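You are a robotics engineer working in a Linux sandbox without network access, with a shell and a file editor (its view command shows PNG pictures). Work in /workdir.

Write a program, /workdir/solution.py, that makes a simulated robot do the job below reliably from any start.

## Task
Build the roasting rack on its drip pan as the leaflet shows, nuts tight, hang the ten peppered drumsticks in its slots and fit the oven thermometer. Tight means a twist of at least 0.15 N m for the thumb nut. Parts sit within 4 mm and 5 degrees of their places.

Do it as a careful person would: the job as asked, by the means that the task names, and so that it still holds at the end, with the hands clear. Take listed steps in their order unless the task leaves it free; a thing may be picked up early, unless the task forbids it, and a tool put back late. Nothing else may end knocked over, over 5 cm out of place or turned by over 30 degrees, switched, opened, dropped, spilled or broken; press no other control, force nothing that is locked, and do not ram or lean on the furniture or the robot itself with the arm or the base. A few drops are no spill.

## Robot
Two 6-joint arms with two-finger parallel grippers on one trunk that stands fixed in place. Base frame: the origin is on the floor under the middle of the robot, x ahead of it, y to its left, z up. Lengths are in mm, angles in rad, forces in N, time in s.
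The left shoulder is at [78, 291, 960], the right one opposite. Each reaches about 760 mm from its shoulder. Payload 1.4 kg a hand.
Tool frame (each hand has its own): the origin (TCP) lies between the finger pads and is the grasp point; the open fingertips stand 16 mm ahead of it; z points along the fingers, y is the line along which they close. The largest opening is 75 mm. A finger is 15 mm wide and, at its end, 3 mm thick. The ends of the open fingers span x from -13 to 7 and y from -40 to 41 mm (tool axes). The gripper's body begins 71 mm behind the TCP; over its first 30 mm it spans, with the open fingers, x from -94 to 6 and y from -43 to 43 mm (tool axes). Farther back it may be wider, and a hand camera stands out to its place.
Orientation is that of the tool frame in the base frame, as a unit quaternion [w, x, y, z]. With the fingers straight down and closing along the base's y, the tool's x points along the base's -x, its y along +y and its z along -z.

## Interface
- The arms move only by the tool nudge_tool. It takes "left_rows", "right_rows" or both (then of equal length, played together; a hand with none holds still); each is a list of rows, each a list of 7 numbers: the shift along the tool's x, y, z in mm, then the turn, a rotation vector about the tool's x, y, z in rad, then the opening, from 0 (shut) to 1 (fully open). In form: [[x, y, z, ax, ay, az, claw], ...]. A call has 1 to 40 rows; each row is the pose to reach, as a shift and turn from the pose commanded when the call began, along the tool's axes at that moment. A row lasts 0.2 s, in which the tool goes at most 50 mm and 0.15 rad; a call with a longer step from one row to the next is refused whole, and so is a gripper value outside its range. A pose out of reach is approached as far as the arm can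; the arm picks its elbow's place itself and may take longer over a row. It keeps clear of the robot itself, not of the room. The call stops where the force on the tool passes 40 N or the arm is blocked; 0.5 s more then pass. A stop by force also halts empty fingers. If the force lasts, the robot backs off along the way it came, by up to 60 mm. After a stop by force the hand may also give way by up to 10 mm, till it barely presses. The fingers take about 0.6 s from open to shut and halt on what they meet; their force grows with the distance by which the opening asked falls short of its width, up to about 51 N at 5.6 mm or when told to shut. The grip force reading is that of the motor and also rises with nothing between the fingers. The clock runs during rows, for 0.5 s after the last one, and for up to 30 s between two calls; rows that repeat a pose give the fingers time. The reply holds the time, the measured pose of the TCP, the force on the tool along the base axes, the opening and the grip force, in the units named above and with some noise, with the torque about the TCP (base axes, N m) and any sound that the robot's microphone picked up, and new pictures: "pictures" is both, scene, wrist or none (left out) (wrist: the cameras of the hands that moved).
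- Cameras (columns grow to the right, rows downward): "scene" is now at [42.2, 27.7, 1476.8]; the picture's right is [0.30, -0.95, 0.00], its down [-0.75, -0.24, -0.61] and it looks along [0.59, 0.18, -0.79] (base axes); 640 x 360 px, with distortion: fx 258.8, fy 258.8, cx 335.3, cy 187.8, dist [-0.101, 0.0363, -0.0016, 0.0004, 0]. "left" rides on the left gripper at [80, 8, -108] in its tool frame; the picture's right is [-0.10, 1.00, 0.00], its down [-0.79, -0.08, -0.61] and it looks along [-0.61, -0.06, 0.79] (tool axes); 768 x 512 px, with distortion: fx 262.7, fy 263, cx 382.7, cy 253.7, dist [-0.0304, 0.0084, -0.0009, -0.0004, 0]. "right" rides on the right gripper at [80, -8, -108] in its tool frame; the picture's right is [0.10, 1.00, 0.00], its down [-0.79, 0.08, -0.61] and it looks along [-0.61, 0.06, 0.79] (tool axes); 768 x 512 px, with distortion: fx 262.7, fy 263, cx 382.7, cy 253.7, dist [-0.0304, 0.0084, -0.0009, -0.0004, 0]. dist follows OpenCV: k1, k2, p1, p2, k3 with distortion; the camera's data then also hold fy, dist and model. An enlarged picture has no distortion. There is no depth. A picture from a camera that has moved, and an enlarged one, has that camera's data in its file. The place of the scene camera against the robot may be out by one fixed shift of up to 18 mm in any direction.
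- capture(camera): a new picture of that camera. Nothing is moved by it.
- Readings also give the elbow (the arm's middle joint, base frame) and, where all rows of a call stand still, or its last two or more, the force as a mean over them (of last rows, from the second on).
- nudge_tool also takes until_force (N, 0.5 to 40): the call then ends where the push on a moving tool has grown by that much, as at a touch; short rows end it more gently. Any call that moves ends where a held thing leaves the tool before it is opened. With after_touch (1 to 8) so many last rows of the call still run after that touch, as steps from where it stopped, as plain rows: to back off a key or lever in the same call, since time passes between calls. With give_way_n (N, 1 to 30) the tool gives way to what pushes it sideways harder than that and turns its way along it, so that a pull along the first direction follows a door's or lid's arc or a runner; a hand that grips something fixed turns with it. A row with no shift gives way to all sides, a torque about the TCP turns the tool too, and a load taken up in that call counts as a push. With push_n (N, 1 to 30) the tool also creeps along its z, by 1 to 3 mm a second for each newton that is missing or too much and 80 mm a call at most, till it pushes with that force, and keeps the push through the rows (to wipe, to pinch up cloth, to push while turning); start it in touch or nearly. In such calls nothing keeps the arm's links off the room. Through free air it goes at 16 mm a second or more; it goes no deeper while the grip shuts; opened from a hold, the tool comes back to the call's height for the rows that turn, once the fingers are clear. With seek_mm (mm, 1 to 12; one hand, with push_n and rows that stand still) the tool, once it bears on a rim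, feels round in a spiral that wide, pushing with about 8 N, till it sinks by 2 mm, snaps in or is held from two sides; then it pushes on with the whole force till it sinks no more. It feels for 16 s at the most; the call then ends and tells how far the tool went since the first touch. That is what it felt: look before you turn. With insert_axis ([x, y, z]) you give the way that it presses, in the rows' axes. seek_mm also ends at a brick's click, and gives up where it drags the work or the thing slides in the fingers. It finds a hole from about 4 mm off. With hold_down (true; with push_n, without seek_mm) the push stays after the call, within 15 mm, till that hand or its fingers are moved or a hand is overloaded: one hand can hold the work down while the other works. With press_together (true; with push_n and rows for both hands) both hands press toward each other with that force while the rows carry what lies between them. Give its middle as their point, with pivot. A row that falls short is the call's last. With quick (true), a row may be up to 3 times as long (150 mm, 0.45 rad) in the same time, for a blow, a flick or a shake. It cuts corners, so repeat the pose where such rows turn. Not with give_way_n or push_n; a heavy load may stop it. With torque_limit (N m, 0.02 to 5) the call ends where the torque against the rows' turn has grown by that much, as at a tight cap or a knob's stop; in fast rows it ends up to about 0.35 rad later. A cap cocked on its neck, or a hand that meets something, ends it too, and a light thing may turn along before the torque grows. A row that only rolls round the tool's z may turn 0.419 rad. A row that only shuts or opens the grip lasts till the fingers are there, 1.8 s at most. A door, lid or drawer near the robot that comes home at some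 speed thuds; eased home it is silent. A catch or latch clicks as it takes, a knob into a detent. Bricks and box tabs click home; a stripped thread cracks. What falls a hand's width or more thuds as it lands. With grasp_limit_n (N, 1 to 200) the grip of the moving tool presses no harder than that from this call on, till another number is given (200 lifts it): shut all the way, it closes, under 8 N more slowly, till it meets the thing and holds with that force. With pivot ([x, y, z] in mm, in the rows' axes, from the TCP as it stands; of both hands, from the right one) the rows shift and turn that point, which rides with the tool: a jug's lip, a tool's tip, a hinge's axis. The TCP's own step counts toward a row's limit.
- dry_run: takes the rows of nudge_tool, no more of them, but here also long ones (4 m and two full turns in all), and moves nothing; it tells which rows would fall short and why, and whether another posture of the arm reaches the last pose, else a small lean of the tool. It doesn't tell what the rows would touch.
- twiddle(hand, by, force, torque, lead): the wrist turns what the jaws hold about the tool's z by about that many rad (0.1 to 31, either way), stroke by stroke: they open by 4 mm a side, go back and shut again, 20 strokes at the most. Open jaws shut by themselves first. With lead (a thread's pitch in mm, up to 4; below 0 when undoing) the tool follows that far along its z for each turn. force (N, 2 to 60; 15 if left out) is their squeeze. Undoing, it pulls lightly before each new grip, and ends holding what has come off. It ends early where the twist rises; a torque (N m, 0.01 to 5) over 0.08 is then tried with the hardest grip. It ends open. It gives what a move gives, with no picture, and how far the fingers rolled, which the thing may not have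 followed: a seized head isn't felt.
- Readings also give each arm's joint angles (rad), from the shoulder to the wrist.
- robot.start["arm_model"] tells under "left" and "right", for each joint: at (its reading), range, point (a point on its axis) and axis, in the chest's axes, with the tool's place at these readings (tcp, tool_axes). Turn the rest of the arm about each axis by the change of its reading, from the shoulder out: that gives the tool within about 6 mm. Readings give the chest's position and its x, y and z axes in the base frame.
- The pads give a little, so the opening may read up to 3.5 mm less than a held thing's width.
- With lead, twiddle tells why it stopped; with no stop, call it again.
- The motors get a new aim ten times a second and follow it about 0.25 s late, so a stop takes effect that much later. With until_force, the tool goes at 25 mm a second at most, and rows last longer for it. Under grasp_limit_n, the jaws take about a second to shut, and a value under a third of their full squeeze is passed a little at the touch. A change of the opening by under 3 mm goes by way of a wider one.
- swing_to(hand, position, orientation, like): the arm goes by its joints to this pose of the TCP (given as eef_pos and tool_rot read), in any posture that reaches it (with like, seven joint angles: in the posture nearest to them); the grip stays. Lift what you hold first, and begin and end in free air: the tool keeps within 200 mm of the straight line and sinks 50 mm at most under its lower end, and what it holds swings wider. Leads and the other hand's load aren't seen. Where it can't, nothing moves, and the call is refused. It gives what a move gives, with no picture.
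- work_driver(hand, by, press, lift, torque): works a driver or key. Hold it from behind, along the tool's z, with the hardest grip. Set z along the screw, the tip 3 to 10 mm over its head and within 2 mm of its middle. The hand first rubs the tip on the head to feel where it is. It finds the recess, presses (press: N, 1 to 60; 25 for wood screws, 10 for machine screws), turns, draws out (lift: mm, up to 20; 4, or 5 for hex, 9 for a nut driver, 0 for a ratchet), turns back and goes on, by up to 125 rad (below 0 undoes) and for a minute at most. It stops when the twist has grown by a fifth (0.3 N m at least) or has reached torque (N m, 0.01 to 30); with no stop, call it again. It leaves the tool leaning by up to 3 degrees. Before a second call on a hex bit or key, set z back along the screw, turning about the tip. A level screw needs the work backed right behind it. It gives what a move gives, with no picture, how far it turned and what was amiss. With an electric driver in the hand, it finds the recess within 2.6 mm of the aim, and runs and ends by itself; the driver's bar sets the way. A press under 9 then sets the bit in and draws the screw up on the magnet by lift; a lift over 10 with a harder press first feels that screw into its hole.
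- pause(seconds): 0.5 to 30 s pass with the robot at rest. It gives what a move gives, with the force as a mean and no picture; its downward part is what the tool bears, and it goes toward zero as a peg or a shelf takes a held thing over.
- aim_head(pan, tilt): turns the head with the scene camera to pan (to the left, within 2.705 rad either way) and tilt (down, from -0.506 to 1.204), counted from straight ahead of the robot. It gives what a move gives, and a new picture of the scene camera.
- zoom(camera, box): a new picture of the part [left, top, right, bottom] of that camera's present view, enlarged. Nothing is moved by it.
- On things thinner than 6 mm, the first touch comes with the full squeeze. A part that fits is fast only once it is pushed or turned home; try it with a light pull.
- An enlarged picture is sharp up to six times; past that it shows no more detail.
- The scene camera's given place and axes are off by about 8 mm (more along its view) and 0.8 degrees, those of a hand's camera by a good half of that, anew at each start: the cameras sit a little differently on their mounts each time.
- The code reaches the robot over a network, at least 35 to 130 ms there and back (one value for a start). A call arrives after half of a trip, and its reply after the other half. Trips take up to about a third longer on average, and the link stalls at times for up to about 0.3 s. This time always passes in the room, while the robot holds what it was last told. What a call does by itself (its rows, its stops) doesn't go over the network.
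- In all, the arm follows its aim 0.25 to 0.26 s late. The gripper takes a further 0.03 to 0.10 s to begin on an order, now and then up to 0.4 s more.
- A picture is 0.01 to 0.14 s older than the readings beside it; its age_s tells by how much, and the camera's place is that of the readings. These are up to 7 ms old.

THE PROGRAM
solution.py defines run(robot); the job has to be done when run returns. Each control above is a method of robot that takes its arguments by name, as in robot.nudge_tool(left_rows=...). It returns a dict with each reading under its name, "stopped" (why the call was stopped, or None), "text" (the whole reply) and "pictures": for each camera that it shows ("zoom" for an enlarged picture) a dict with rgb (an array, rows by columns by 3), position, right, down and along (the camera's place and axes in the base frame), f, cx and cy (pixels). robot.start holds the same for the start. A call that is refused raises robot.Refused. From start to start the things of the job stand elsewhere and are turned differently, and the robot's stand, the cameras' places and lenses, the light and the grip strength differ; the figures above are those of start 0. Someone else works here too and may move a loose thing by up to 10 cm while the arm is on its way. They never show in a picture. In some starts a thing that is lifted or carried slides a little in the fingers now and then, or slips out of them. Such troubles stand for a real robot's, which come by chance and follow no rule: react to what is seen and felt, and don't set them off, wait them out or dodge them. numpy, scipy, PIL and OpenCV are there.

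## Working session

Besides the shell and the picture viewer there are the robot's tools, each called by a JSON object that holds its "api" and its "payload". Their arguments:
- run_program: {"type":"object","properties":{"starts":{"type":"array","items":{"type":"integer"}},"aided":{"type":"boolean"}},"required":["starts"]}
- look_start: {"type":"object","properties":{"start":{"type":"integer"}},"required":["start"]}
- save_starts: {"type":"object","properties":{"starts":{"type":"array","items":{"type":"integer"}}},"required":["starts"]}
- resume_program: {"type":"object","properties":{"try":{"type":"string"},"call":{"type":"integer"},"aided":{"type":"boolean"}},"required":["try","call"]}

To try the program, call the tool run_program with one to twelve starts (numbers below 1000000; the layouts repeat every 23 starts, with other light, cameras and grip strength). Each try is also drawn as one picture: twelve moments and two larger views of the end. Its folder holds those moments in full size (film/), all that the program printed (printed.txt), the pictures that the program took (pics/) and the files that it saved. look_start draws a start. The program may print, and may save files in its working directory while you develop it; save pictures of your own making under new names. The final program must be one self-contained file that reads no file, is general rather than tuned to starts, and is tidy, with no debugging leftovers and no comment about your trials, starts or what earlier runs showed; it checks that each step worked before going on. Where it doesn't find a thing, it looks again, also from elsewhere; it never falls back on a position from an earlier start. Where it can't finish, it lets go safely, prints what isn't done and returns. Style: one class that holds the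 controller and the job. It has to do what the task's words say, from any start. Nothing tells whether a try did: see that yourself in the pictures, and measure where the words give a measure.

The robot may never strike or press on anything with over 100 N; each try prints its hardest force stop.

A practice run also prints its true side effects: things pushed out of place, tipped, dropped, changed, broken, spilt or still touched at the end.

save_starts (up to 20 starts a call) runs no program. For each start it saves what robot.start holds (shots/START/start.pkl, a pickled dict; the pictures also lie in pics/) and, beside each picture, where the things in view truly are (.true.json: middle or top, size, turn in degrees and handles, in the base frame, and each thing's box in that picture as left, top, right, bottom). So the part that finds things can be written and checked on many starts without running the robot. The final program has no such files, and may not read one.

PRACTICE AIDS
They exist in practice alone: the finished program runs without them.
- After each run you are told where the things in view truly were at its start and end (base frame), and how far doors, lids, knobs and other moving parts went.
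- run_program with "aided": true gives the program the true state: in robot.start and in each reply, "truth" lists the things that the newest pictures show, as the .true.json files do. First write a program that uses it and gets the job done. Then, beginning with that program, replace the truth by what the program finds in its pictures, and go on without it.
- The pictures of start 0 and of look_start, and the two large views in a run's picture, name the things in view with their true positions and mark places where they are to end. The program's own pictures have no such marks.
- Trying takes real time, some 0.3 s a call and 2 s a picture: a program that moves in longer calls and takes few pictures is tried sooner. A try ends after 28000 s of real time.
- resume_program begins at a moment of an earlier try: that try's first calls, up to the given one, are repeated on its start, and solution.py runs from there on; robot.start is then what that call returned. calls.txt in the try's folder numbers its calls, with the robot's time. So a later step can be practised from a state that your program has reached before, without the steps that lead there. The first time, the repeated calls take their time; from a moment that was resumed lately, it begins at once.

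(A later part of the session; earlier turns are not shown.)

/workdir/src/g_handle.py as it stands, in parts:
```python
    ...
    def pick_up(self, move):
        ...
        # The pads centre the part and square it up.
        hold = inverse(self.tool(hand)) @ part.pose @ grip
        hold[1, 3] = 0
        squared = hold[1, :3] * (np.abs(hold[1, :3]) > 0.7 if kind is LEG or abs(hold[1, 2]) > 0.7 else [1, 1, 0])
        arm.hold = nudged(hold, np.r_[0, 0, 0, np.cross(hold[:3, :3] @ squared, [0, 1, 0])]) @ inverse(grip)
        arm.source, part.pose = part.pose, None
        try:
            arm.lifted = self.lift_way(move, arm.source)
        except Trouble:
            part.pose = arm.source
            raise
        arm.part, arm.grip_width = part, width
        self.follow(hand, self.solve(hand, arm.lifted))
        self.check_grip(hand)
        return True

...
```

```bash
cd /workdir/runs; for d in 023_*; do echo "== $d $(head -1 $d/log.txt) $(tail -1 $d/log.txt)"; grep -E "RECOVER|CHECKPOINT|STEP therm|STEP plate|reclaim|REFUSED|  ! " $d/log.txt | cut -c1-170 | sed -e 's/Trouble: //' -e "s/'insist', 'fit', 'fit', 'fit', //"; done
```

```text
== 023_start110 [0 0s] layout 18 [897 1597s] END real 3033 cpu 208
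[168 316s] STEP plate [  0.   0. 907.]
[191 351s] CHECKPOINT plate 191
[433 807s] CHECKPOINT nuts 433
[535 992s] RECOVER <run_path>.a drumstick sits 4.5 mm off its place ['hang_drumstick', 'confirm']
[729 1344s] CHECKPOINT hung 729
[729 1344s] STEP thermometer [  0.   0. 866.]
== 023_start112 [0 0s] layout 20 [1215 2221s] END real 4000 cpu 253
[278 519s] RECOVER <run_path>.a leg does not go into its place ['push_in', 'mate']
[431 797s] STEP plate [  0.   0. 907.]
[456 836s] CHECKPOINT plate 456
[708 1360s] CHECKPOINT nuts 708
[897 1699s] RECOVER <run_path>.a drumstick sits 3.6 mm off its place ['hang_drumstick', 'confirm']
[926 1748s] RECOVER <run_path>.a drumstick sits 4.2 mm off its place ['hang_drumstick', 'confirm']
[1022 1919s] CHECKPOINT hung 1022
[1022 1919s] STEP thermometer [  0.   0. 866.]
== 023_start113 [0 0s] layout 21 [1207 2302s] END real 4602 cpu 234
[175 334s] STEP plate [  0.   0. 907.]
[228 418s] CHECKPOINT plate 228
[440 906s]   ! nudge_tool ['stopped in row 7 (right hand): the held thing left the tool; the commanded pose is now the measured one']
[440 906s] RECOVER <run_path>.the right arm was stopped: stopped in row 7 (right hand): the held thing left the tool; the commanded pose is now the measured one 
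[646 1270s] RECOVER <run_path>.a nut does not go into its place ['push_in', 'mate']
[672 1322s]   ! nudge_tool ['stopped in row 10 (right hand): the held thing left the tool; the commanded pose is now the measured one']
[672 1322s] RECOVER <run_path>.the right arm was stopped: stopped in row 10 (right hand): the held thing left the tool; the commanded pose is now the measured on
[768 1489s] CHECKPOINT nuts 768
[795 1542s] RECOVER <run_path>.a drumstick sits 2.9 mm off its place ['hang_drumstick', 'confirm']
[919 1787s] RECOVER <run_path>.a drumstick sits 13.8 mm off its place ['hang_drumstick', 'confirm']
[971 1886s] RECOVER <run_path>.a drumstick sits 3.6 mm off its place ['hang_drumstick', 'confirm']
[1044 2016s]   ! nudge_tool ['stops so far: 1, the hardest at 40 N', 'stopped in row 3 (right hand): the force on the tool passed its limit at 40 N (the readings are from
[1044 2016s] RECOVER <run_path>.the right arm was stopped: stopped in row 3 (right hand): the force on the tool passed its limit at 40 N (the readings are from a
[1045 2017s]   ! swing_to ['stops so far: 1, the hardest at 40 N']
[1046 2020s]   ! nudge_tool ['stops so far: 1, the hardest at 40 N']
[1047 2024s]   ! nudge_tool ['stops so far: 1, the hardest at 40 N']
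[1048 2025s]   ! nudge_tool ['stops so far: 1, the hardest at 40 N']
[1049 2026s]   ! nudge_tool ['stops so far: 1, the hardest at 40 N']
[1050 2028s]   ! nudge_tool ['stops so far: 1, the hardest at 40 N']
[1051 2034s]   ! nudge_tool ['stops so far: 1, the hardest at 40 N']
[1054 2042s]   ! nudge_tool ['stops so far: 1, the hardest at 40 N']
[1059 2047s]   ! nudge_tool ['stops so far: 1, the hardest at 40 N']
[1060 2049s]   ! nudge_tool ['stops so far: 1, the hardest at 40 N']
[1061 2052s]   ! nudge_tool ['stops so far: 1, the hardest at 40 N']
[1062 2056s]   ! nudge_tool ['stops so far: 1, the hardest at 40 N']
[1064 2059s]   ! nudge_tool ['stops so far: 1, the hardest at 40 N']
[1066 2061s]   ! nudge_tool ['stops so far: 1, the hardest at 40 N']
[1067 2063s]   ! nudge_tool ['stops so far: 1, the hardest at 40 N']
[1069 2066s]   ! nudge_tool ['stops so far: 1, the hardest at 40 N']
[1070 2069s]   ! nudge_tool ['stops so far: 1, the hardest at 40 N']
[1071 2071s]   ! nudge_tool ['stops so far: 1, the hardest at 40 N']
[1072 2072s]   ! nudge_tool ['stops so far: 1, the hardest at 40 N']
[1073 2073s]   ! nudge_tool ['stops so far: 1, the hardest at 40 N']
[1074 2075s]   ! nudge_tool ['stops so far: 1, the hardest at 40 N']
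[1075 2080s]   ! nudge_tool ['stops so far: 1, the hardest at 40 N']
[1079 2088s]   ! nudge_tool ['stops so far: 1, the hardest at 40 N']
[1084 2094s]   ! nudge_tool ['stops so far: 1, the hardest at 40 N']
[1089 2098s]   ! nudge_tool ['stops so far: 1, the hardest at 40 N']
[1090 2101s]   ! nudge_tool ['stops so far: 1, the hardest at 40 N']
[1091 2104s]   ! nudge_tool ['stops so far: 1, the hardest at 40 N']
[1092 2106s]   ! nudge_tool ['stops so far: 1, the hardest at 40 N']
[1093 2110s]   ! nudge_tool ['stops so far: 1, the hardest at 40 N']
[1095 2112s]   ! nudge_tool ['stops so far: 1, the hardest at 40 N']
[1097 2115s]   ! nudge_tool ['stops so far: 1, the hardest at 40 N']
[1098 2117s]   ! nudge_tool ['stops so far: 1, the hardest at 40 N']
[1102 2122s]   ! nudge_tool ['stops so far: 1, the hardest at 40 N']
[1103 2124s]   ! nudge_tool ['stops so far: 1, the hardest at 40 N']
[1104 2125s]   ! nudge_tool ['stops so far: 1, the hardest at 40 N']
[1105 2126s]   ! nudge_tool ['stops so far: 1, the hardest at 40 N']
[1106 2128s]   ! nudge_tool ['stops so far: 1, the hardest at 40 N']
[1107 2134s]   ! nudge_tool ['stops so far: 1, the hardest at 40 N']
[1111 2142s]   ! nudge_tool ['stops so far: 1, the hardest at 40 N']
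[1114 2145s]   ! nudge_tool ['stops so far: 1, the hardest at 40 N']
[1115 2147s]   ! nudge_tool ['stops so far: 1, the hardest at 40 N']
[1116 2150s]   ! nudge_tool ['stops so far: 1, the hardest at 40 N']
[1117 2153s]   ! nudge_tool ['stops so far: 1, the hardest at 40 N']
[1118 2155s]   ! nudge_tool ['stops so far: 1, the hardest at 40 N']
[1119 2159s]   ! nudge_tool ['stops so far: 1, the hardest at 40 N']
[1123 2164s]   ! nudge_tool ['stops so far: 1, the hardest at 40 N']
[1124 2166s]   ! nudge_tool ['stops so far: 1, the hardest at 40 N']
[1125 2167s]   ! nudge_tool ['stops so far: 1, the hardest at 40 N']
[1126 2168s]   ! nudge_tool ['stops so far: 1, the hardest at 40 N']
[1127 2168s] RECOVER <run_path>.a drumstick hangs askew ['hang_drumstick']
[1128 2171s]   ! nudge_tool ['stops so far: 1, the hardest at 40 N']
[1129 2175s]   ! nudge_tool ['stops so far: 1, the hardest at 40 N']
[1130 2176s]   ! nudge_tool ['stops so far: 1, the hardest at 40 N']
[1131 2177s]   ! nudge_tool ['stops so far: 1, the hardest at 40 N']
[1132 2180s]   ! nudge_tool ['stops so far: 1, the hardest at 40 N']
[1133 2185s]   ! nudge_tool ['stops so far: 1, the hardest at 40 N']
[1136 2193s]   ! nudge_tool ['stops so far: 1, the hardest at 40 N']
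[1140 2194s] RECOVER <run_path>.no drumstick is within reach ['hang_drumstick', 'bring', 'next_move', 'clearing_move']
[1141 2201s]   ! nudge_tool ['stops so far: 1, the hardest at 40 N']
[1143 2202s]   reclaim?
[1161 2222s]   ! nudge_tool ['stops so far: 1, the hardest at 40 N']
[1165 2227s]   ! nudge_tool ['stops so far: 1, the hardest at 40 N']
[1170 2231s]   ! nudge_tool ['stops so far: 1, the hardest at 40 N']
[1171 2234s]   ! nudge_tool ['stops so far: 1, the hardest at 40 N']
[1172 2236s]   ! nudge_tool ['stops so far: 1, the hardest at 40 N']
[1173 2239s]   ! nudge_tool ['stops so far: 1, the hardest at 40 N']
[1174 2242s]   ! nudge_tool ['stops so far: 1, the hardest at 40 N']
[1175 2246s]   ! nudge_tool ['stops so far: 1, the hardest at 40 N']
[1176 2248s]   ! nudge_tool ['stops so far: 1, the hardest at 40 N']
[1177 2252s]   ! nudge_tool ['stops so far: 1, the hardest at 40 N']
[1178 2253s]   ! nudge_tool ['stops so far: 1, the hardest at 40 N']
[1179 2254s]   ! nudge_tool ['stops so far: 1, the hardest at 40 N']
[1180 2256s]   ! nudge_tool ['stops so far: 1, the hardest at 40 N']
[1181 2258s]   ! nudge_tool ['stops so far: 1, the hardest at 40 N']
[1186 2263s]   ! nudge_tool ['stops so far: 1, the hardest at 40 N']
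[1189 2266s]   ! nudge_tool ['stops so far: 1, the hardest at 40 N']
[1190 2268s]   ! nudge_tool ['stops so far: 1, the hardest at 40 N']
[1191 2271s]   ! nudge_tool ['stops so far: 1, the hardest at 40 N']
[1192 2274s]   ! nudge_tool ['stops so far: 1, the hardest at 40 N']
[1193 2276s]   ! nudge_tool ['stops so far: 1, the hardest at 40 N']
[1194 2280s]   ! nudge_tool ['stops so far: 1, the hardest at 40 N']
[1196 2284s]   ! nudge_tool ['stops so far: 1, the hardest at 40 N']
[1198 2286s]   ! nudge_tool ['stops so far: 1, the hardest at 40 N']
[1199 2288s]   ! nudge_tool ['stops so far: 1, the hardest at 40 N']
[1201 2291s]   ! nudge_tool ['stops so far: 1, the hardest at 40 N']
[1202 2294s]   ! nudge_tool ['stops so far: 1, the hardest at 40 N']
[1203 2296s]   ! nudge_tool ['stops so far: 1, the hardest at 40 N']
[1204 2298s]   ! nudge_tool ['stops so far: 1, the hardest at 40 N']
[1205 2299s]   ! nudge_tool ['stops so far: 1, the hardest at 40 N']
[1206 2300s]   ! nudge_tool ['stops so far: 1, the hardest at 40 N']
== 023_start114 [0 0s] layout 22 [1075 1901s] END real 3588 cpu 304
[186 347s] STEP plate [  0.   0. 907.]
[211 386s] CHECKPOINT plate 211
[270 498s] RECOVER <run_path>.a nut is no longer where it was ['push_in', 'bring', 'pick_up', 'pick_up', 'close_look', 'close_look
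[580 1112s] RECOVER <run_path>.a nut is no longer where it was ['push_in', 'bring', 'pick_up', 'pick_up', 'close_look', 'close_loo
[602 1132s]   ! nudge_tool ["right hand out of reach, approached as far as the arm can: row 16 (row 16: the arm would meet the robot's body; short by 3.0 mm and 0.035 rad
[602 1132s] RECOVER <run_path>.the right arm was stopped: it cannot get there ['push_in', 'bring', 'pick_up', 'pick_up', 'travel',
[658 1205s] CHECKPOINT nuts 658
[855 1561s] RECOVER <run_path>.a drumstick sits 4.3 mm off its place ['hang_drumstick', 'confirm']
[927 1695s] CHECKPOINT hung 927
[927 1695s] STEP thermometer [  0.   0. 866.]
== 023_start121 [0 0s] layout 6 [850 1713s] END real 3358 cpu 343
[170 327s] STEP plate [  0.   0. 907.]
[195 365s] CHECKPOINT plate 195
[453 887s] CHECKPOINT nuts 453
[570 1101s] RECOVER <run_path>.a drumstick sits 3.3 mm off its place ['hang_drumstick', 'confirm']
[722 1378s] CHECKPOINT hung 722
[722 1378s] STEP thermometer [  0.   0. 866.]
[734 1458s] RECOVER <run_path>.no free way for the right arm ['push_in', 'bring', 'set_down', 'travel', 'route', 'route', 'route',
[742 1495s] STEP thermometer [  0.   0. 866.]
[749 1540s] RECOVER <run_path>.no free way for the right arm ['push_in', 'bring', 'set_down', 'travel', 'route', 'route', 'route',
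[757 1572s] STEP thermometer [  0.   0. 866.]
== 023_start128 [0 0s] layout 13 [1164 2303s] END real 4199 cpu 362
[183 343s] STEP plate [  0.   0. 907.]
[213 390s] CHECKPOINT plate 213
[536 1146s] CHECKPOINT nuts 536
[644 1361s]   ! nudge_tool ['stopped in row 16 (left hand): the held thing left the tool; the commanded pose is now the measured one']
[644 1361s] RECOVER <run_path>.the left arm was stopped: stopped in row 16 (left hand): the held thing left the tool; the commanded pose is now the measured one 
[658 1385s] RECOVER <run_path>.a drumstick is no longer where it was ['hang_drumstick', 'bring', 'pick_up', 'pick_up', 'close_look
[661 1394s]   reclaim?
[695 1452s]   reclaim?
[733 1510s]   reclaim?
[773 1570s]   reclaim?
[808 1620s]   reclaim?
[830 1651s]   ! nudge_tool ['stopped in row 15 (right hand): the held thing left the tool; the commanded pose is now the measured one']
[830 1651s] RECOVER <run_path>.the right arm was stopped: stopped in row 15 (right hand): the held thing left the tool; the commanded pose is now the measured on
[831 1652s]   ! swing_to ['heard: thud']
[839 1668s]   reclaim?
[850 1671s] RECOVER <run_path>.no drumstick is within reach ['hang_drumstick', 'bring', 'next_move', 'clearing_move']
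[852 1677s]   reclaim?
[895 1740s]   reclaim?
[999 1958s] RECOVER <run_path>.no drumstick is in sight ['hang_drumstick', 'bring', 'next_move']
[1002 1964s]   reclaim?
[1084 2137s] RECOVER <run_path>.no drumstick is in sight ['hang_drumstick', 'bring', 'next_move']
[1087 2146s]   reclaim?
[1098 2150s] RECOVER <run_path>.no drumstick is within reach ['hang_drumstick', 'bring', 'next_move', 'clearing_move']
[1100 2156s]   reclaim?
== 023_start147 [0 0s] layout 9 [1151 2302s] END real 4626 cpu 382
[190 365s] STEP plate [  0.   0. 907.]
[221 416s] CHECKPOINT plate 221
[235 455s] RECOVER <run_path>.a nut is no longer where it was ['push_in', 'bring', 'pick_up', 'pick_up', 'close_look', 'close_look
[577 1219s]   ! nudge_tool ["right hand out of reach, approached as far as the arm can: row 12 (row 12: the arm would meet the robot's body; short by 7.0 mm and 0.14 rad)
[577 1219s] RECOVER <run_path>.the right arm was stopped: it cannot get there ['push_in', 'bring', 'pick_up', 'pick_up', 'travel',
[779 1574s] CHECKPOINT nuts 779
[912 1825s] RECOVER <run_path>.a drumstick sits 12.4 mm off its place ['hang_drumstick', 'confirm']
[1081 2132s] CHECKPOINT hung 1081
[1081 2132s] STEP thermometer [  0.   0. 866.]
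[1081 2132s]   reclaim?
== 023_start177 [0 0s] layout 16 [1244 2303s] END real 4432 cpu 415
[180 328s] STEP plate [  0.   0. 907.]
[211 378s] CHECKPOINT plate 211
[465 958s] CHECKPOINT nuts 465
[574 1166s]   ! nudge_tool ['stopped in row 16 (left hand): the held thing left the tool; the commanded pose is now the measured one']
[574 1166s] RECOVER <run_path>.the left arm was stopped: stopped in row 16 (left hand): the held thing left the tool; the commanded pose is now the measured one 
[580 1175s]   reclaim?
[607 1211s] RECOVER <run_path>.no free way for the right arm ['hang_drumstick', 'glide', 'travel', 'route', 'route', 'route', 'rou
[615 1237s]   reclaim?
[640 1263s] RECOVER <run_path>.no free way for the right arm ['hang_drumstick', 'glide', 'travel', 'route', 'route', 'route', 'rou
[648 1286s]   reclaim?
[693 1356s]   reclaim?
[740 1416s]   reclaim?
[782 1470s]   reclaim?
[824 1527s]   reclaim?
[876 1596s] RECOVER <run_path>.a drumstick sits 6.3 mm off its place ['hang_drumstick', 'confirm']
[879 1602s]   reclaim?
[888 1612s] RECOVER <run_path>.a drumstick sits 6.6 mm off its place ['reclaim', 'reclaim', 'confirm']
[919 1663s] RECOVER <run_path>.no drumstick is within reach ['hang_drumstick', 'bring', 'next_move', 'clearing_move']
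[922 1669s]   reclaim?
[956 1722s] RECOVER <run_path>.no drumstick is within reach ['hang_drumstick', 'bring', 'next_move', 'clearing_move']
[959 1731s]   reclaim?
[1064 1931s] RECOVER <run_path>.no drumstick is in sight ['hang_drumstick', 'bring', 'next_move']
[1067 1937s]   reclaim?
[1153 2115s] RECOVER <run_path>.no drumstick is in sight ['hang_drumstick', 'bring', 'next_move']
[1156 2123s]   reclaim?
[1236 2289s] RECOVER <run_path>.no drumstick is within reach ['hang_drumstick', 'bring', 'next_move', 'clearing_move']
[1239 2298s]   reclaim?
== 023_start93 [0 0s] layout 1 [811 1528s] END real 2985 cpu 189
[167 306s] STEP plate [  0.   0. 907.]
[196 350s] CHECKPOINT plate 196
[427 835s] CHECKPOINT nuts 427
[453 883s] RECOVER <run_path>.a drumstick sits 2.9 mm off its place ['hang_drumstick', 'confirm']
[619 1189s] RECOVER <run_path>.a drumstick sits 2.9 mm off its place ['hang_drumstick', 'confirm']
[717 1369s] CHECKPOINT hung 717
[717 1369s] STEP thermometer [  0.   0. 866.]
== 023_start94 [0 0s] layout 2 [991 1765s] END real 3354 cpu 218
[164 299s] STEP plate [  0.   0. 907.]
[191 339s] CHECKPOINT plate 191
[479 870s] CHECKPOINT nuts 479
[573 1038s] RECOVER <run_path>.a drumstick sits 3.7 mm off its place ['hang_drumstick', 'confirm']
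[622 1123s] RECOVER <run_path>.a drumstick sits 3.4 mm off its place ['hang_drumstick', 'confirm']
[678 1223s] RECOVER <run_path>.a drumstick sits 2.8 mm off its place ['hang_drumstick', 'confirm']
[752 1357s] RECOVER <run_path>.a drumstick sits 2.8 mm off its place ['hang_drumstick', 'confirm']
[801 1447s] RECOVER <run_path>.a drumstick sits 3.4 mm off its place ['hang_drumstick', 'confirm']
[853 1540s] RECOVER <run_path>.a drumstick sits 3.4 mm off its place ['hang_drumstick', 'confirm']
[880 1588s] CHECKPOINT hung 880
[880 1588s] STEP thermometer [  0.   0. 866.]
== 023_start95 [0 0s] layout 3 [1124 2070s] END real 4243 cpu 316
[182 332s] STEP plate [  0.   0. 907.]
[211 376s] CHECKPOINT plate 211
[562 1088s] RECOVER <run_path>.a nut does not go into its place ['push_in', 'mate']
[595 1138s] RECOVER <run_path>.the fingers shut to 0.0 mm on a nut ['push_in', 'bring', 'pick_up', 'pick_up']
[722 1370s]   ! nudge_tool ["left hand out of reach, approached as far as the arm can: row 1 (row 1: the arm can't take that pose from this posture; short by 0.0 mm and 0
[722 1370s] RECOVER <run_path>.the left arm was stopped: it cannot get there ['tighten', 'tighten', 'test_stroke', 'test_stroke', 
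[755 1430s] CHECKPOINT nuts 755
[985 1849s] RECOVER <run_path>.a drumstick sits 2.8 mm off its place ['hang_drumstick', 'confirm']
[1039 1943s] CHECKPOINT hung 1039
[1039 1943s] STEP thermometer [  0.   0. 866.]
== 023_start96 [0 0s] layout 4 [953 1896s] END real 3367 cpu 295
[49 119s]   ! nudge_tool ["right hand out of reach, approached as far as the arm can: row 5 (row 5: the arm would meet the robot's body; short by 11.0 mm and 0.0 rad)"]
[49 119s] RECOVER <run_path>.the right arm was stopped: it cannot get there ['insist', 'make_room', 'pick_up', 'pick_up', 'slide', 'follow', 'send']
[56 148s]   ! nudge_tool ["right hand out of reach, approached as far as the arm can: row 6 (row 6: the arm would meet the robot's body; short by 6.0 mm and 0.017 rad)"]
[56 148s] RECOVER <run_path>.the right arm was stopped: it cannot get there ['insist', 'make_room', 'pick_up', 'pick_up', 'travel', 'follow', 'send']
[66 179s]   ! nudge_tool ["right hand out of reach, approached as far as the arm can: row 3 (row 3: the arm would meet the robot's body; short by 10.0 mm and 0.017 rad)"]
[66 179s] RECOVER <run_path>.the right arm was stopped: it cannot get there ['insist', 'make_room', 'pick_up', 'pick_up', 'slide', 'follow', 'send']
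[73 207s]   ! nudge_tool ["right hand out of reach, approached as far as the arm can: row 4 (row 4: the arm would meet the robot's body; short by 10.0 mm and 0.035 rad)"]
[73 207s] RECOVER <run_path>.the right arm was stopped: it cannot get there ['insist', 'make_room', 'pick_up', 'pick_up', 'travel', 'follow', 'send']
[83 236s]   ! nudge_tool ["right hand out of reach, approached as far as the arm can: row 4 (row 4: the arm would meet the robot's body; short by 11.0 mm and 0.0 rad)"]
[83 236s] RECOVER <run_path>.the right arm was stopped: it cannot get there ['insist', 'make_room', 'pick_up', 'pick_up', 'slide', 'follow', 'send']
[96 271s]   ! nudge_tool ["right hand out of reach, approached as far as the arm can: row 10 (row 10: the arm would meet the robot's body; short by 3.0 mm and 0.0 rad)"]
[96 271s] RECOVER <run_path>.the right arm was stopped: it cannot get there ['insist', 'make_room', 'pick_up', 'pick_up', 'settle', 'settle', 'follow', 'send']
[262 596s] STEP plate [  0.   0. 907.]
[292 644s] CHECKPOINT plate 292
[521 1141s] CHECKPOINT nuts 521
[596 1279s] RECOVER <run_path>.a drumstick sits 2.8 mm off its place ['hang_drumstick', 'confirm']
[667 1411s] RECOVER <run_path>.a drumstick sits 3.4 mm off its place ['hang_drumstick', 'confirm']
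[763 1584s] RECOVER <run_path>.a drumstick sits 4.8 mm off its place ['hang_drumstick', 'confirm']
[838 1721s] RECOVER <run_path>.a drumstick sits 3.4 mm off its place ['hang_drumstick', 'confirm']
[859 1757s] CHECKPOINT hung 859
[859 1757s] STEP thermometer [  0.   0. 866.]
```

```bash
cd /workdir/runs; show(){ grep -v "stops so far: 1, the hardest at 40 N'\]" $1/log.txt | awk -v a=$2 -v b=$3 '{split($1,x,"["); n=x[2]+0; if(n>=a && n<=b) print}' | grep -v "  look \| settle " | cut -c1-${4:-190}; }; declare -f show > /tmp/show.sh; show 023_start128 630 700; echo; show 023_start128 815 860; echo; show 023_start177 560 650
```

```text
[633 1336s]   fitted drumstick scene 0.48 [-53.7  45.4 908. ] off [0.3 0.9 1. ] [ 0.  -0.1  0.6] TRUE [([-52.0, 45.0, 858.0], -106.0, 0)]
[633 1336s] STEP drumstick [-108.    44.5  907. ]
[633 1336s] PICK left drumstick [133.3 231.9 768.3] t93 y-87 at 8.0 d8 h-59 l37 r1 -> [-108.   44.  907.] t0 h-37 l20 r0
[638 1344s]   close True [132.1 234.  768.9] t93 y-87
[644 1361s]   ! nudge_tool ['stopped in row 16 (left hand): the held thing left the tool; the commanded pose is now the measured one']
[644 1361s] RECOVER <run_path>.Trouble: the left arm was stopped: stopped in row 16 (left hand): the held thing left the tool; the commanded pose is now the measured one ['insist', 'fit', 'f
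[653 1377s] STEP drumstick [-108.    44.5  907. ]
[653 1377s] PICK left drumstick [132.1 234.  768.9] t93 y-87 at 8.0 d8 h-87 l27 r15 -> [-108.   44.  907.] t0 h-37 l20 r0
[658 1385s] RECOVER <run_path>.Trouble: a drumstick is no longer where it was ['insist', 'fit', 'fit', 'fit', 'hang_drumstick', 'bring', 'pick_up', 'pick_up', 'close_look', 'close_look']
[661 1394s] STEP drumstick [-108.    44.5  907. ]
[661 1394s]   reclaim?
[664 1396s]   fitted drumstick scene 0.00 [-116.9   43.8  906.1] off [-8.9 -0.7 -0.9] [ 0.1 -0.2 17.6] TRUE [([-52.0, 45.0, 858.0], -106.0, 0)]
[672 1398s] stock drumstick [-140.  -232.2  768.3] t93 y88 [ -62.6 -232.   768.3] t93 y94 [  -3.1 -232.   768.3] t93 y87 [  74.4 -231.7  768.3] t93 y94 [ 133.3 -231.9  768.2] t93 y87
[672 1398s] PICK right drumstick [-140.  -232.2  768.3] t93 y88 at 8.0 d8 h87 l26 r0 -> [-108.   44.  907.] t0 h37 l29 r0
[675 1408s]   close True [-141.8 -231.4  768.2] t93 y87
[680 1421s]   picked True right [-140.2 -222.8  931.5] F [-0.6  1.6 -4.4] w 26.3
[681 1421s]   hold 93 0.69 [ 4.4 -0.3  1.6] [-0.1 11.8  0.3] w 26.3 tilt 11.7
[681 1421s]   straight h37 l29 r0 -> h37 l31 r0 askew 0.0 kn [ 2.  -0.4  7.9]
[683 1431s]   hold 91 0.71 [-0.9 -0.1  0.8] [-0.  -7.7 -0.3] w 26.3 tilt 7.3
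[683 1431s]   straight h37 l31 r0 -> h37 l25 r0 askew 2.1 kn [ 2.1 -0.4  8.2]
[695 1452s]   fitted drumstick scene 0.49 [-109.9   43.1  907.1] off [-1.9 -1.4  0.1] [ 0.4 -0.2  0.1] TRUE [([-109.0, 43.0, 858.0], 38.0, 0)]
[695 1452s] STEP drumstick [108.  -44.5 907. ]
[695 1452s]   reclaim?
[698 1453s]   fitted drumstick scene 0.00 [109.8 -44.3 908.2] off [1.8 0.2 1.2] [ 0.  -0.7  1.2] TRUE [([107.0, 45.0, 858.0], -36.0, 0)]

[819 1624s] stock drumstick [ 133.3 -231.9  768.2] t93 y87
[819 1624s] PICK right drumstick [ 133.3 -231.9  768.2] t93 y87 at 8.0 d8 h59 l37 r-1 -> [-54. -44. 907.] t0 h90 l29 r0
[824 1635s]   close True [ 132.1 -228.2  766.7] t96 y83
[830 1651s]   ! nudge_tool ['stopped in row 15 (right hand): the held thing left the tool; the commanded pose is now the measured one']
[830 1651s] RECOVER <run_path>.Trouble: the right arm was stopped: stopped in row 15 (right hand): the held thing left the tool; the commanded pose is now the measured one ['insist', 'fit', 
[831 1652s]   ! swing_to ['heard: thud']
[839 1668s] STEP drumstick [-54.  -44.5 907. ]
[839 1668s]   reclaim?
[842 1669s]   fitted drumstick scene 0.00 [-46.2 -59.3 907.6] off [  7.8 -14.8   0.6] [  0.4   0.  -22.7] TRUE [([1.0, -43.0, 858.0], 76.0, 0)]
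[850 1671s] stock drumstick [ 132.1 -228.2  766.7] t96 y83
[850 1671s] RECOVER <run_path>.Trouble: no drumstick is within reach ['insist', 'fit', 'fit', 'fit', 'hang_drumstick', 'bring', 'next_move', 'clearing_move']
[852 1677s] STEP drumstick [-54.  -44.5 907. ]
[852 1677s]   reclaim?
[855 1678s]   fitted drumstick scene 0.00 [-46.7 -59.1 908.4] off [  7.3 -14.6   1.4] [  0.4   0.1 -18.7] TRUE [([1.0, -43.0, 858.0], 76.0, 0)]
[857 1680s] PAN [-2.9  0.1] 0.02 total [-2.9  0.1] 0.02

[563 1140s]   fitted drumstick scene 0.30 [-55.1  42.8 907.5] off [-1.1 -1.7  0.5] [-0.1 -0.1 11.7] TRUE [([-53.0, 41.0, 858.0], -91.0, 0)]
[563 1140s] STEP drumstick [-108.    44.5  907. ]
[563 1140s] PICK left drumstick [133.2 232.  768.2] t93 y-87 at 8.0 d8 h-59 l37 r1 -> [-108.   44.  907.] t0 h-37 l20 r0
[568 1149s]   close True [131.6 234.9 768.2] t93 y-87
[574 1166s]   ! nudge_tool ['stopped in row 16 (left hand): the held thing left the tool; the commanded pose is now the measured one']
[574 1166s] RECOVER <run_path>.Trouble: the left arm was stopped: stopped in row 16 (left hand): the held thing left the tool; the commanded pose is now the measured one ['insist', 'fit', 'f
[580 1175s] STEP drumstick [-108.    44.5  907. ]
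[580 1175s]   reclaim?
[583 1177s]   fitted drumstick scene 0.00 [-100.2   58.3  908.1] off [ 7.8 13.8  1.1] [-0.4  0.2 33.6] TRUE [([-53.0, 41.0, 858.0], -91.0, 0)]
[597 1179s] stock drumstick [ -63.  -231.6  768.3] t93 y94 [-140.5 -231.7  768.3] t93 y88 [  -3.7 -231.8  768.3] t93 y87 [  73.6 -231.6  768.3] t93 y93 [ 132.8 -231.7  768.3] t93 y86
[597 1179s] PICK right drumstick [-140.5 -231.7  768.3] t93 y88 at 8.0 d8 h87 l26 r0 -> [-108.   44.  907.] t0 h37 l29 r0
[600 1194s]   close True [-141.7 -232.2  768.2] t93 y87
[606 1211s]   picked True right [-144.3 -227.8  931.6] F [-0.4  0.9 -4.8] w 25.9
[607 1211s]   hold 94 0.72 [ 0.6 -0.6  0.4] [ 0.1 10.6  0.2] w 25.9 tilt 10.4
[607 1211s]   straight h37 l29 r0 -> h37 l30 r0 askew 0.2 kn [-1.4 -0.6  7.9]
[607 1211s] RECOVER <run_path>.Trouble: no free way for the right arm ['insist', 'fit', 'fit', 'fit', 'hang_drumstick', 'glide', 'travel', 'route', 'route', 'route', 'route']
[615 1237s] STEP drumstick [-108.    44.5  907. ]
[615 1237s]   reclaim?
[618 1238s]   fitted drumstick scene 0.00 [-117.9   43.2  906.9] off [-9.9 -1.3 -0.1] [ 0.3 -0.1 31.5] TRUE [([-53.0, 41.0, 858.0], -91.0, 0)]
[632 1240s] stock drumstick [ -63.  -231.6  768.3] t93 y94 [-141.7 -232.2  768.2] t93 y87 [  -3.7 -231.8  768.3] t93 y87 [  73.6 -231.6  768.3] t93 y93 [ 132.8 -231.7  768.3] t93 y86
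[632 1240s] PICK right drumstick [-141.7 -232.2  768.2] t93 y87 at 8.0 d8 h87 l27 r0 -> [-108.   44.  907.] t0 h7 l29 r0
[635 1252s]   close True [-152.1 -228.1  767.3] t93 y80
[639 1263s]   picked True right [-152.4 -219.2  932.3] F [-1.3  2.2 -5.1] w 26.3
[640 1263s]   hold 99 0.74 [-1.3 -0.4  0.1] [-0.2 10.   0.4] w 26.3 tilt 9.8
[640 1263s]   straight h7 l29 r0 -> h7 l29 r0 askew 0.3 kn [-2.  -0.5  8. ]
[640 1263s] RECOVER <run_path>.Trouble: no free way for the right arm ['insist', 'fit', 'fit', 'fit', 'hang_drumstick', 'glide', 'travel', 'route', 'route', 'route', 'route']
[648 1286s] STEP drumstick [-108.    44.5  907. ]
[648 1286s]   reclaim?
```

```bash
cd /workdir/runs; for d in 023_* 020_* 018_* 017_*; do grep -v "stops so far" $d/log.txt | awk -v d=$d '/PICK (left|right) drumstick \[ ?1[23][0-9]\.[0-9]? +-?2[23]/{l=$0; c=0; getline; while($0 !~ /picked|RECOVER/ && c<12){ if($0~/close/) cl=$0; getline; c++}; print d, substr(l,index(l,"PICK")+5,200) " || " substr(cl,index(cl,"close")+6,60) " || " substr($0,index($0,"]")+2,90)}' ; done | sed -e 's/drumstick//' -e 's/at 8.0 d8//' -e 's/RECOVER <run_path>.Trouble: the//' -e 's/->.*t0 h[-0-9]* l[-0-9]* r0//' | grep -v "h-\?8[0-9] l\|h-\?9[0-9] l" | cut -c1-200
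```

```text
023_start113 right  [ 132.3 -233.2  768.2] t94 y85  h70 l36 r-1  || True [ 130.8 -222.   768.4] t97 y78 ||   picked False right [ 135.  -162.   814.9] F [-9.5 -1.6  0.2] w 44.1
023_start113 right  [ 129.6 -223.   768.4] t93 y80  h52 l37 r-1  || True [ 128.6 -222.   769. ] t96 y77 ||   picked True right [ 126.5 -211.5  926.3] F [-10.3   0.3  -5.8] w 26.8
023_start128 left  [133.3 231.9 768.3] t93 y-87  h-59 l37 r1  || True [132.1 234.  768.9] t93 y-87 ||  left arm was stopped: stopped in row 16 (left hand): the h
023_start128 right  [ 133.3 -231.9  768.2] t93 y87  h59 l37 r-1  || True [ 132.1 -228.2  766.7] t96 y83 ||  right arm was stopped: stopped in row 15 (right hand): the
023_start147 right  [ 135.5 -230.7  768.3] t93 y87  h59 l37 r-1  || True [ 128.1 -235.3  768.7] t95 y85 ||   picked True right [ 123.8 -226.9  925.9] F [11.5  1.4 -1. ] w 26.2
023_start177 left  [133.2 232.  768.2] t93 y-87  h-59 l37 r1  || True [131.6 234.9 768.2] t93 y-87 ||  left arm was stopped: stopped in row 16 (left hand): the h
020_start46 left  [135.2 232.3 768.3] t93 y-87  h-72 l27 r0  || True [134.1 233.8 768.2] t93 y-87 ||   picked True left [ 45.1 229.3 933.9] F [ 3.5 -1.3 -2.1] w 26.3
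020_start46 right  [ 132.6 -231.9  768.3] t93 y86  h71 l37 r0  || True [ 130.6 -234.2  766.6] t95 y85 ||   picked True right [ 127.5 -226.9  923.3] F [-7.9 -0.9 -5.5] w 26.3
020_start55 left  [133.  231.1 768.2] t93 y-87  h-71 l47 r0  ||  || RECOVER <run_path>.Trouble: a drumstick is no longer where it was ['insist', 'fit_with_che
020_start55 right  [ 133.4 -231.8  768.3] t93 y86  h71 l47 r0  || True [ 131.2 -234.7  770.4] t95 y85 ||   picked True right [ 125.2 -225.5  925.6] F [-11.9  -1.3  -5. ] w 26.8
020_start62 left  [134.8 232.2 768.3] t93 y-87  h-71 l47 r0  ||  || RECOVER <run_path>.Trouble: a drumstick is no longer where it was ['insist', 'fit_with_che
020_start62 right  [ 133.6 -231.3  768.3] t93 y87  h71 l47 r0  || True [ 132.6 -222.2  764.3] t95 y84 ||   picked False right [ 132.1 -163.8  812.1] F [-7.1 -0.7  1.6] w 44.1
020_start62 right  [ 134.5 -232.7  768.2] t93 y87  h59 l37 r-1  || True [ 129.5 -233.5  769.8] t96 y84 ||   picked True right [ 124.1 -225.   923.1] F [ 2.8  0.2 -2.2] w 25.7
020_start77 left  [133.1 231.8 768.2] t93 y-87  h-71 l37 r0  || True [136.7 231.8 767.4] t91 y-88 ||   picked True left [131.1 222.7 929.3] F [ 0.  -1.5 -3.6] w 26.4
020_start77 right  [ 133.4 -231.7  768.3] t93 y87  h59 l47 r-1  || True [136.7 231.8 767.4] t91 y-88 || RECOVER <run_path>.Trouble: a drumstick is no longer where it was ['insist', 'fit_with_che
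020_start77 right  [ 132.5 -234.3  769. ] t94 y86  h58 l45 r-1  || True [136.7 231.8 767.4] t91 y-88 || RECOVER <run_path>.Trouble: a drumstick is no longer where it was ['insist', 'fit_with_che
020_start88 left  [126.2 239.  768.3] t93 y-85  h-70 l47 r0  ||  || RECOVER <run_path>.Trouble: a drumstick is no longer where it was ['insist', 'fit_with_che
020_start88 right  [ 138.3 -223.1  768.3] t93 y88  h73 l46 r0  || True [ 135.2 -226.5  769.7] t96 y86 ||   picked True right [ 129.1 -216.8  925.9] F [14.1  0.2 -0.4] w 26.1
```

```bash
cd /workdir/runs; . /tmp/show.sh; show 023_start147 850 935; ls 023_start128; cat ../dev/t31.py
```

```text
[851 1715s]   fitted drumstick scene 0.37 [  0.3  47.7 907.5] off [0.3 3.2 0.5] [-0.1 -0.1  0.8] TRUE [([1.0, 46.0, 858.0], -90.0, 0)]
[852 1720s]   aim_hand [  0.  44. 915.] left
[854 1720s]   fitted drumstick left 0.42 [ -0.7  46.4 908.2] off [-0.7  1.9  1.2] [-0.8 -0.4  1.5] TRUE [([1.0, 46.0, 858.0], -90.0, 0)]
[854 1720s] STEP drumstick [-54.   44.5 907. ]
[854 1720s] PICK left drumstick [ 74.5 231.3 768.3] t93 y-94 at 8.0 d8 h-94 l27 r0 -> [-54.  44. 907.] t0 h-90 l29 r0
[857 1725s]   close True [ 75.  230.4 768.3] t94 y-95
[862 1739s]   picked True left [ 73.  223.4 928.6] F [ 0.6  0.1 -3.1] w 25.9
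[863 1739s]   hold 87 0.66 [ 1.3 -0.5 -0.2] [-0.6  8.   1.3] w 25.9 tilt 8.0
[863 1739s]   straight h-90 l29 r0 -> h-90 l37 r-1 askew 0.0 kn [-0.1 -0.7  6.4]
[865 1742s]   hold 73 0.55 [ 0.1  0.2 -0. ] [-2.6  2.1 -0.9] w 25.9 tilt 2.3
[865 1742s]   straight h-90 l37 r-1 -> h-90 l39 r-1 askew 0.5 kn [-0.3 -0.7  6.6]
[880 1767s]   fitted drumstick scene 0.40 [-52.5  44.4 907. ] off [ 1.5 -0.1  0. ] [-0.1 -0.1  9.1] TRUE [([-52.0, 43.0, 858.0], -91.0, 0)]
[880 1767s] STEP drumstick [-108.    44.5  907. ]
[880 1767s] PICK left drumstick [133.1 231.7 768.3] t93 y-87 at 8.0 d8 h-87 l16 r14 -> [-108.   44.  907.] t0 h-45 l9 r0
[883 1774s]   close True [134.8 231.  768.2] t93 y-88
[889 1791s]   picked True left [130.7 224.9 925.7] F [-3.1 -1.8 -3.7] w 24.8
[892 1793s]   hold 75 0.55 [ 1.8 -1.7 -1.1] [12.1 -0.4 -1.4] w 24.8 tilt 9.6
[892 1793s]   straight h-45 l9 r0 -> h-42 l46 r8 askew 3.3 kn [ 4.4 -0.4  6.6]
[894 1797s]   hold 70 0.50 [ 1.  -1.3 -1. ] [12.2  1.9 -0.7] w 24.8 tilt 2.6
[894 1797s]   straight h-42 l46 r8 -> h-42 l46 r8 askew 1.0 kn [ 5.3 -0.5  5.8]
[909 1820s]   fitted drumstick scene 0.39 [-108.6   56.9  907.7] off [-0.6 12.4  0.7] [  0.6   0.1 -23.1] TRUE [([-109.0, 58.0, 858.0], -62.0, 0)]
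[910 1825s]   aim_hand [-108.   44.  915.] left
[912 1825s]   fitted drumstick left 0.49 [-109.    58.5  906.8] off [-1.  14.  -0.2] [ -0.9  -1.4 -10.1] TRUE [([-109.0, 58.0, 858.0], -62.0, 0)]
[912 1825s] RECOVER <run_path>.Trouble: a drumstick sits 12.4 mm off its place ['insist', 'fit', 'fit', 'fit', 'hang_drumstick', 'confirm']
[915 1830s] STEP drumstick [-108.    44.5  907. ]
[915 1830s] PICK right drumstick [-108.5   57.7  827.7] t1 y-94 at 8.0 d11 h59 l29 r0 -> [-108.   44.  907.] t0 h37 l29 r0
[918 1837s]   fitted drumstick right 0.50 [-109.    56.8  908. ] off [-0.5 -0.   0.2] [ 0.1 -0.2 -8.7] TRUE [([-109.0, 58.0, 858.0], -62.0, 0)]
[918 1837s]   close True [-108.6   57.8  828. ] t1 y-113
[924 1850s]   picked True right [-113.6   50.8  929.2] F [ 1.1 -0.9 -6.3] w 24.8
calls.txt
cp_nuts.txt
cp_plate.txt
film
film.png
log.txt
pics
printed.txt
solution.py
v
from load import *
run=sys.argv[1]; ims=[]
for a in sys.argv[3:]:
    if ':' in a: run,a=a.split(':')
    im=drawn(V(run,int(a))); k=min(640/im.shape[1],427/im.shape[0]); im=cv2.resize(im,None,fx=k,fy=k,interpolation=cv2.INTER_AREA)
    ims.append(cv2.copyMakeBorder(im,0,427,0,640,0)[:427,:640])
c=int(sys.argv[2])
while len(ims)%c: ims.append(ims[0]*0)
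cv2.imwrite('/tmp/a.png',np.vstack([np.hstack(ims[i:i+c]) for i in range(0,len(ims),c)])[...,::-1])
```

```bash
cd /workdir/runs; python - <<'E'
import cv2,glob,numpy as np
for r in ('128','177'):
    print(sorted(glob.glob('023_start%s/film/*'%r))[-4:])
E
ls 023_start128/v | awk '$1>"0635" && $1<"0680"' | tr '\n' ' '; echo; ls 023_start177/v | awk '$1>"0565" && $1<"0600"' | tr '\n' ' '; echo; ls 023_start128/v | awk '$1>"0820" && $1<"0860"' | tr '\n' ' '
```

```text
['023_start128/film/08_2179s.png', '023_start128/film/09_2240s.png', '023_start128/film/10_2280s.png', '023_start128/film/11_2303s.png']
['023_start177/film/08_2217s.png', '023_start177/film/09_2272s.png', '023_start177/film/10_2298s.png', '023_start177/film/11_2303s.png']
0635.pkl 0636.pkl 0637.pkl 0638.pkl 0652.pkl 0653.pkl 0655.pkl 0656.pkl 0657.pkl 0658.pkl 0660.pkl 0661.pkl 0662.pkl 0663.pkl 0664.pkl 0665.pkl 0666.pkl 0672.pkl 0674.pkl 0675.pkl 
0565.pkl 0566.pkl 0567.pkl 0568.pkl 0579.pkl 0580.pkl 0581.pkl 0582.pkl 0583.pkl 0584.pkl 0585.pkl 0597.pkl 0599.pkl 
0821.pkl 0822.pkl 0823.pkl 0824.pkl 0838.pkl 0839.pkl 0840.pkl 0841.pkl 0842.pkl 0843.pkl 0844.pkl 0850.pkl 0851.pkl 0852.pkl 0853.pkl 0854.pkl 0855.pkl 0856.pkl 0857.pkl 
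```

```bash
cd /workdir/dev; python t31.py 023_start128 3 637 656 672 023_start177:567 597 023_start128:850
```

```text
(no output)
```

View /tmp/a.png

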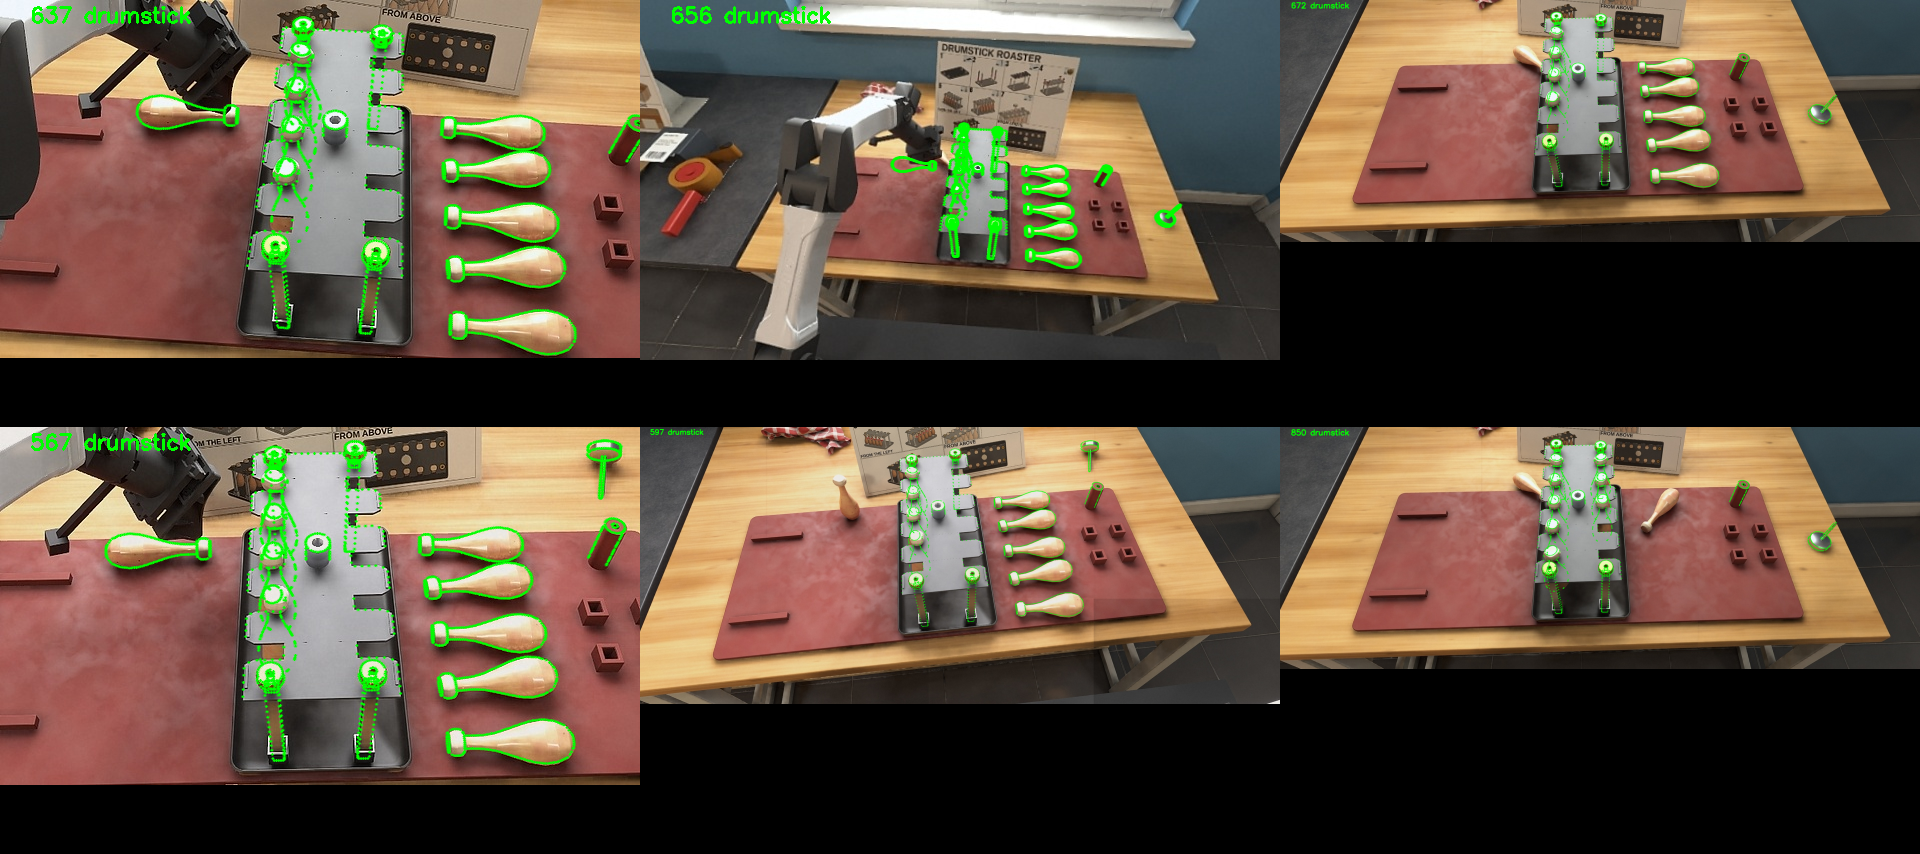

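```bash
cd /workdir/runs; for d in 023_* 020_* 018_* 017_*; do awk -v d=$d '/PICK/{p=$0} /STEP/{s=$3} /RECOVER.*(left the tool|slipped)/{print d, $1,$2, substr(p,index(p,"PICK")+5,75), substr($0,length($0)-75,80)}' $d/log.txt; done | cut -c1-220; for r in 017 018 020 023; do echo $r $(cat ${r}_*/log.txt | grep -c "picked True") drum $(cat ${r}_*/log.txt | grep -A6 "PICK.*drumstick" | grep -c "picked True"); done
```

```text
023_start113 [440 906s] right nut [  64.  -298.9  759.7] t1 y143 at 10.0 d9 h-1 l20 r0 -> [-143.  - insist', 'fit', 'fit', 'fit', 'push_in', 'mate', 'travel', 'follow', 'send']
023_start113 [672 1322s] right nut [  43.3 -276.2  762.6] t58 y-83 at 10.0 d9 h93 l37 r4 -> [-143.   insist', 'fit', 'fit', 'fit', 'push_in', 'mate', 'travel', 'follow', 'send']
023_start128 [644 1361s] left drumstick [133.3 231.9 768.3] t93 y-87 at 8.0 d8 h-59 l37 r1 -> [-108. ', 'fit', 'hang_drumstick', 'bring', 'pick_up', 'pick_up', 'follow', 'send']
023_start128 [830 1651s] right drumstick [ 133.3 -231.9  768.2] t93 y87 at 8.0 d8 h59 l37 r-1 -> [-5 ', 'fit', 'hang_drumstick', 'bring', 'pick_up', 'pick_up', 'follow', 'send']
023_start177 [574 1166s] left drumstick [133.2 232.  768.2] t93 y-87 at 8.0 d8 h-59 l37 r1 -> [-108. ', 'fit', 'hang_drumstick', 'bring', 'pick_up', 'pick_up', 'follow', 'send']
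020_start51 [241 476s] right leg [  30.9 -334.7  897.8] t0 y-28 at 115.0 d6 h1 l29 r0 -> [-143.    ints', 'fit', 'fit', 'push_in', 'bring', 'pick_up', 'pick_up', 'check_grip']
018_start22 [342 671s] left nut [ -83.2 -343.9  759.8] t1 y110 at 10.0 d9 h-73 l30 r0 -> [143.  45 'tighten', 'run_down', 'run_down', 'go_round', 'go_round', 'follow', 'send']
018_start22 [358 705s] left nut [ -83.2 -343.9  759.8] t1 y110 at 10.0 d9 h-73 l30 r0 -> [143.  45 'tighten', 'run_down', 'run_down', 'go_round', 'go_round', 'follow', 'send']
018_start22 [379 762s] left nut [ -83.2 -343.9  759.8] t1 y110 at 10.0 d9 h-73 l30 r0 -> [143.  45 'tighten', 'run_down', 'run_down', 'go_round', 'go_round', 'follow', 'send']
018_start22 [414 852s] left nut [ -83.2 -343.9  759.8] t1 y110 at 10.0 d9 h-73 l30 r0 -> [143.  45 'tighten', 'run_down', 'run_down', 'go_round', 'go_round', 'follow', 'send']
018_start22 [429 884s] left nut [ -83.2 -343.9  759.8] t1 y110 at 10.0 d9 h-73 l30 r0 -> [143.  45 'tighten', 'run_down', 'run_down', 'go_round', 'go_round', 'follow', 'send']
018_start22 [451 944s] left nut [ -83.2 -343.9  759.8] t1 y110 at 10.0 d9 h-73 l30 r0 -> [143.  45 'tighten', 'run_down', 'run_down', 'go_round', 'go_round', 'follow', 'send']
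018_start22 [472 1002s] left nut [ -83.2 -343.9  759.8] t1 y110 at 10.0 d9 h-73 l30 r0 -> [143.  45 'tighten', 'run_down', 'run_down', 'go_round', 'go_round', 'follow', 'send']
018_start48 [387 759s] left nut [-120.  -360.   759.8] t0 y0 at 10.0 d9 h-59 l29 r0 -> [143.  45.  'tighten', 'run_down', 'run_down', 'go_round', 'go_round', 'follow', 'send']
018_start48 [406 808s] left nut [-120.  -360.   759.8] t0 y0 at 10.0 d9 h-59 l29 r0 -> [143.  45.  'tighten', 'run_down', 'run_down', 'go_round', 'go_round', 'follow', 'send']
018_start48 [430 876s] left nut [-120.  -360.   759.8] t0 y0 at 10.0 d9 h-59 l29 r0 -> [143.  45.  'tighten', 'run_down', 'run_down', 'go_round', 'go_round', 'follow', 'send']
018_start48 [451 933s] left nut [-120.  -360.   759.8] t0 y0 at 10.0 d9 h-59 l29 r0 -> [143.  45.  'tighten', 'run_down', 'run_down', 'go_round', 'go_round', 'follow', 'send']
018_start48 [471 984s] left nut [-120.  -360.   759.8] t0 y0 at 10.0 d9 h-59 l29 r0 -> [143.  45.  'tighten', 'run_down', 'run_down', 'go_round', 'go_round', 'follow', 'send']
018_start48 [502 1082s] left nut [-120.  -360.   759.8] t0 y0 at 10.0 d9 h-59 l29 r0 -> [143.  45.  'tighten', 'run_down', 'run_down', 'go_round', 'go_round', 'follow', 'send']
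018_start48 [520 1124s] left nut [-120.  -360.   759.8] t0 y0 at 10.0 d9 h-59 l29 r0 -> [143.  45.  'tighten', 'run_down', 'run_down', 'go_round', 'go_round', 'follow', 'send']
018_start48 [542 1183s] left nut [-120.  -360.   759.8] t0 y0 at 10.0 d9 h-59 l29 r0 -> [143.  45.  'tighten', 'run_down', 'run_down', 'go_round', 'go_round', 'follow', 'send']
018_start52 [526 1197s] right nut [ -76.1 -408.8  759.8] t1 y137 at 10.0 d9 h-17 l20 r0 -> [-143.   'tighten', 'run_down', 'run_down', 'go_round', 'go_round', 'follow', 'send']
018_start54 [671 1498s] right nut [  85.4 -421.6  759.8] t1 y155 at 10.0 d9 h0 l31 r0 -> [-143.   4 'tighten', 'run_down', 'run_down', 'go_round', 'go_round', 'follow', 'send']
017 165 drum 63
018 261 drum 125
020 235 drum 106
023 314 drum 145
```

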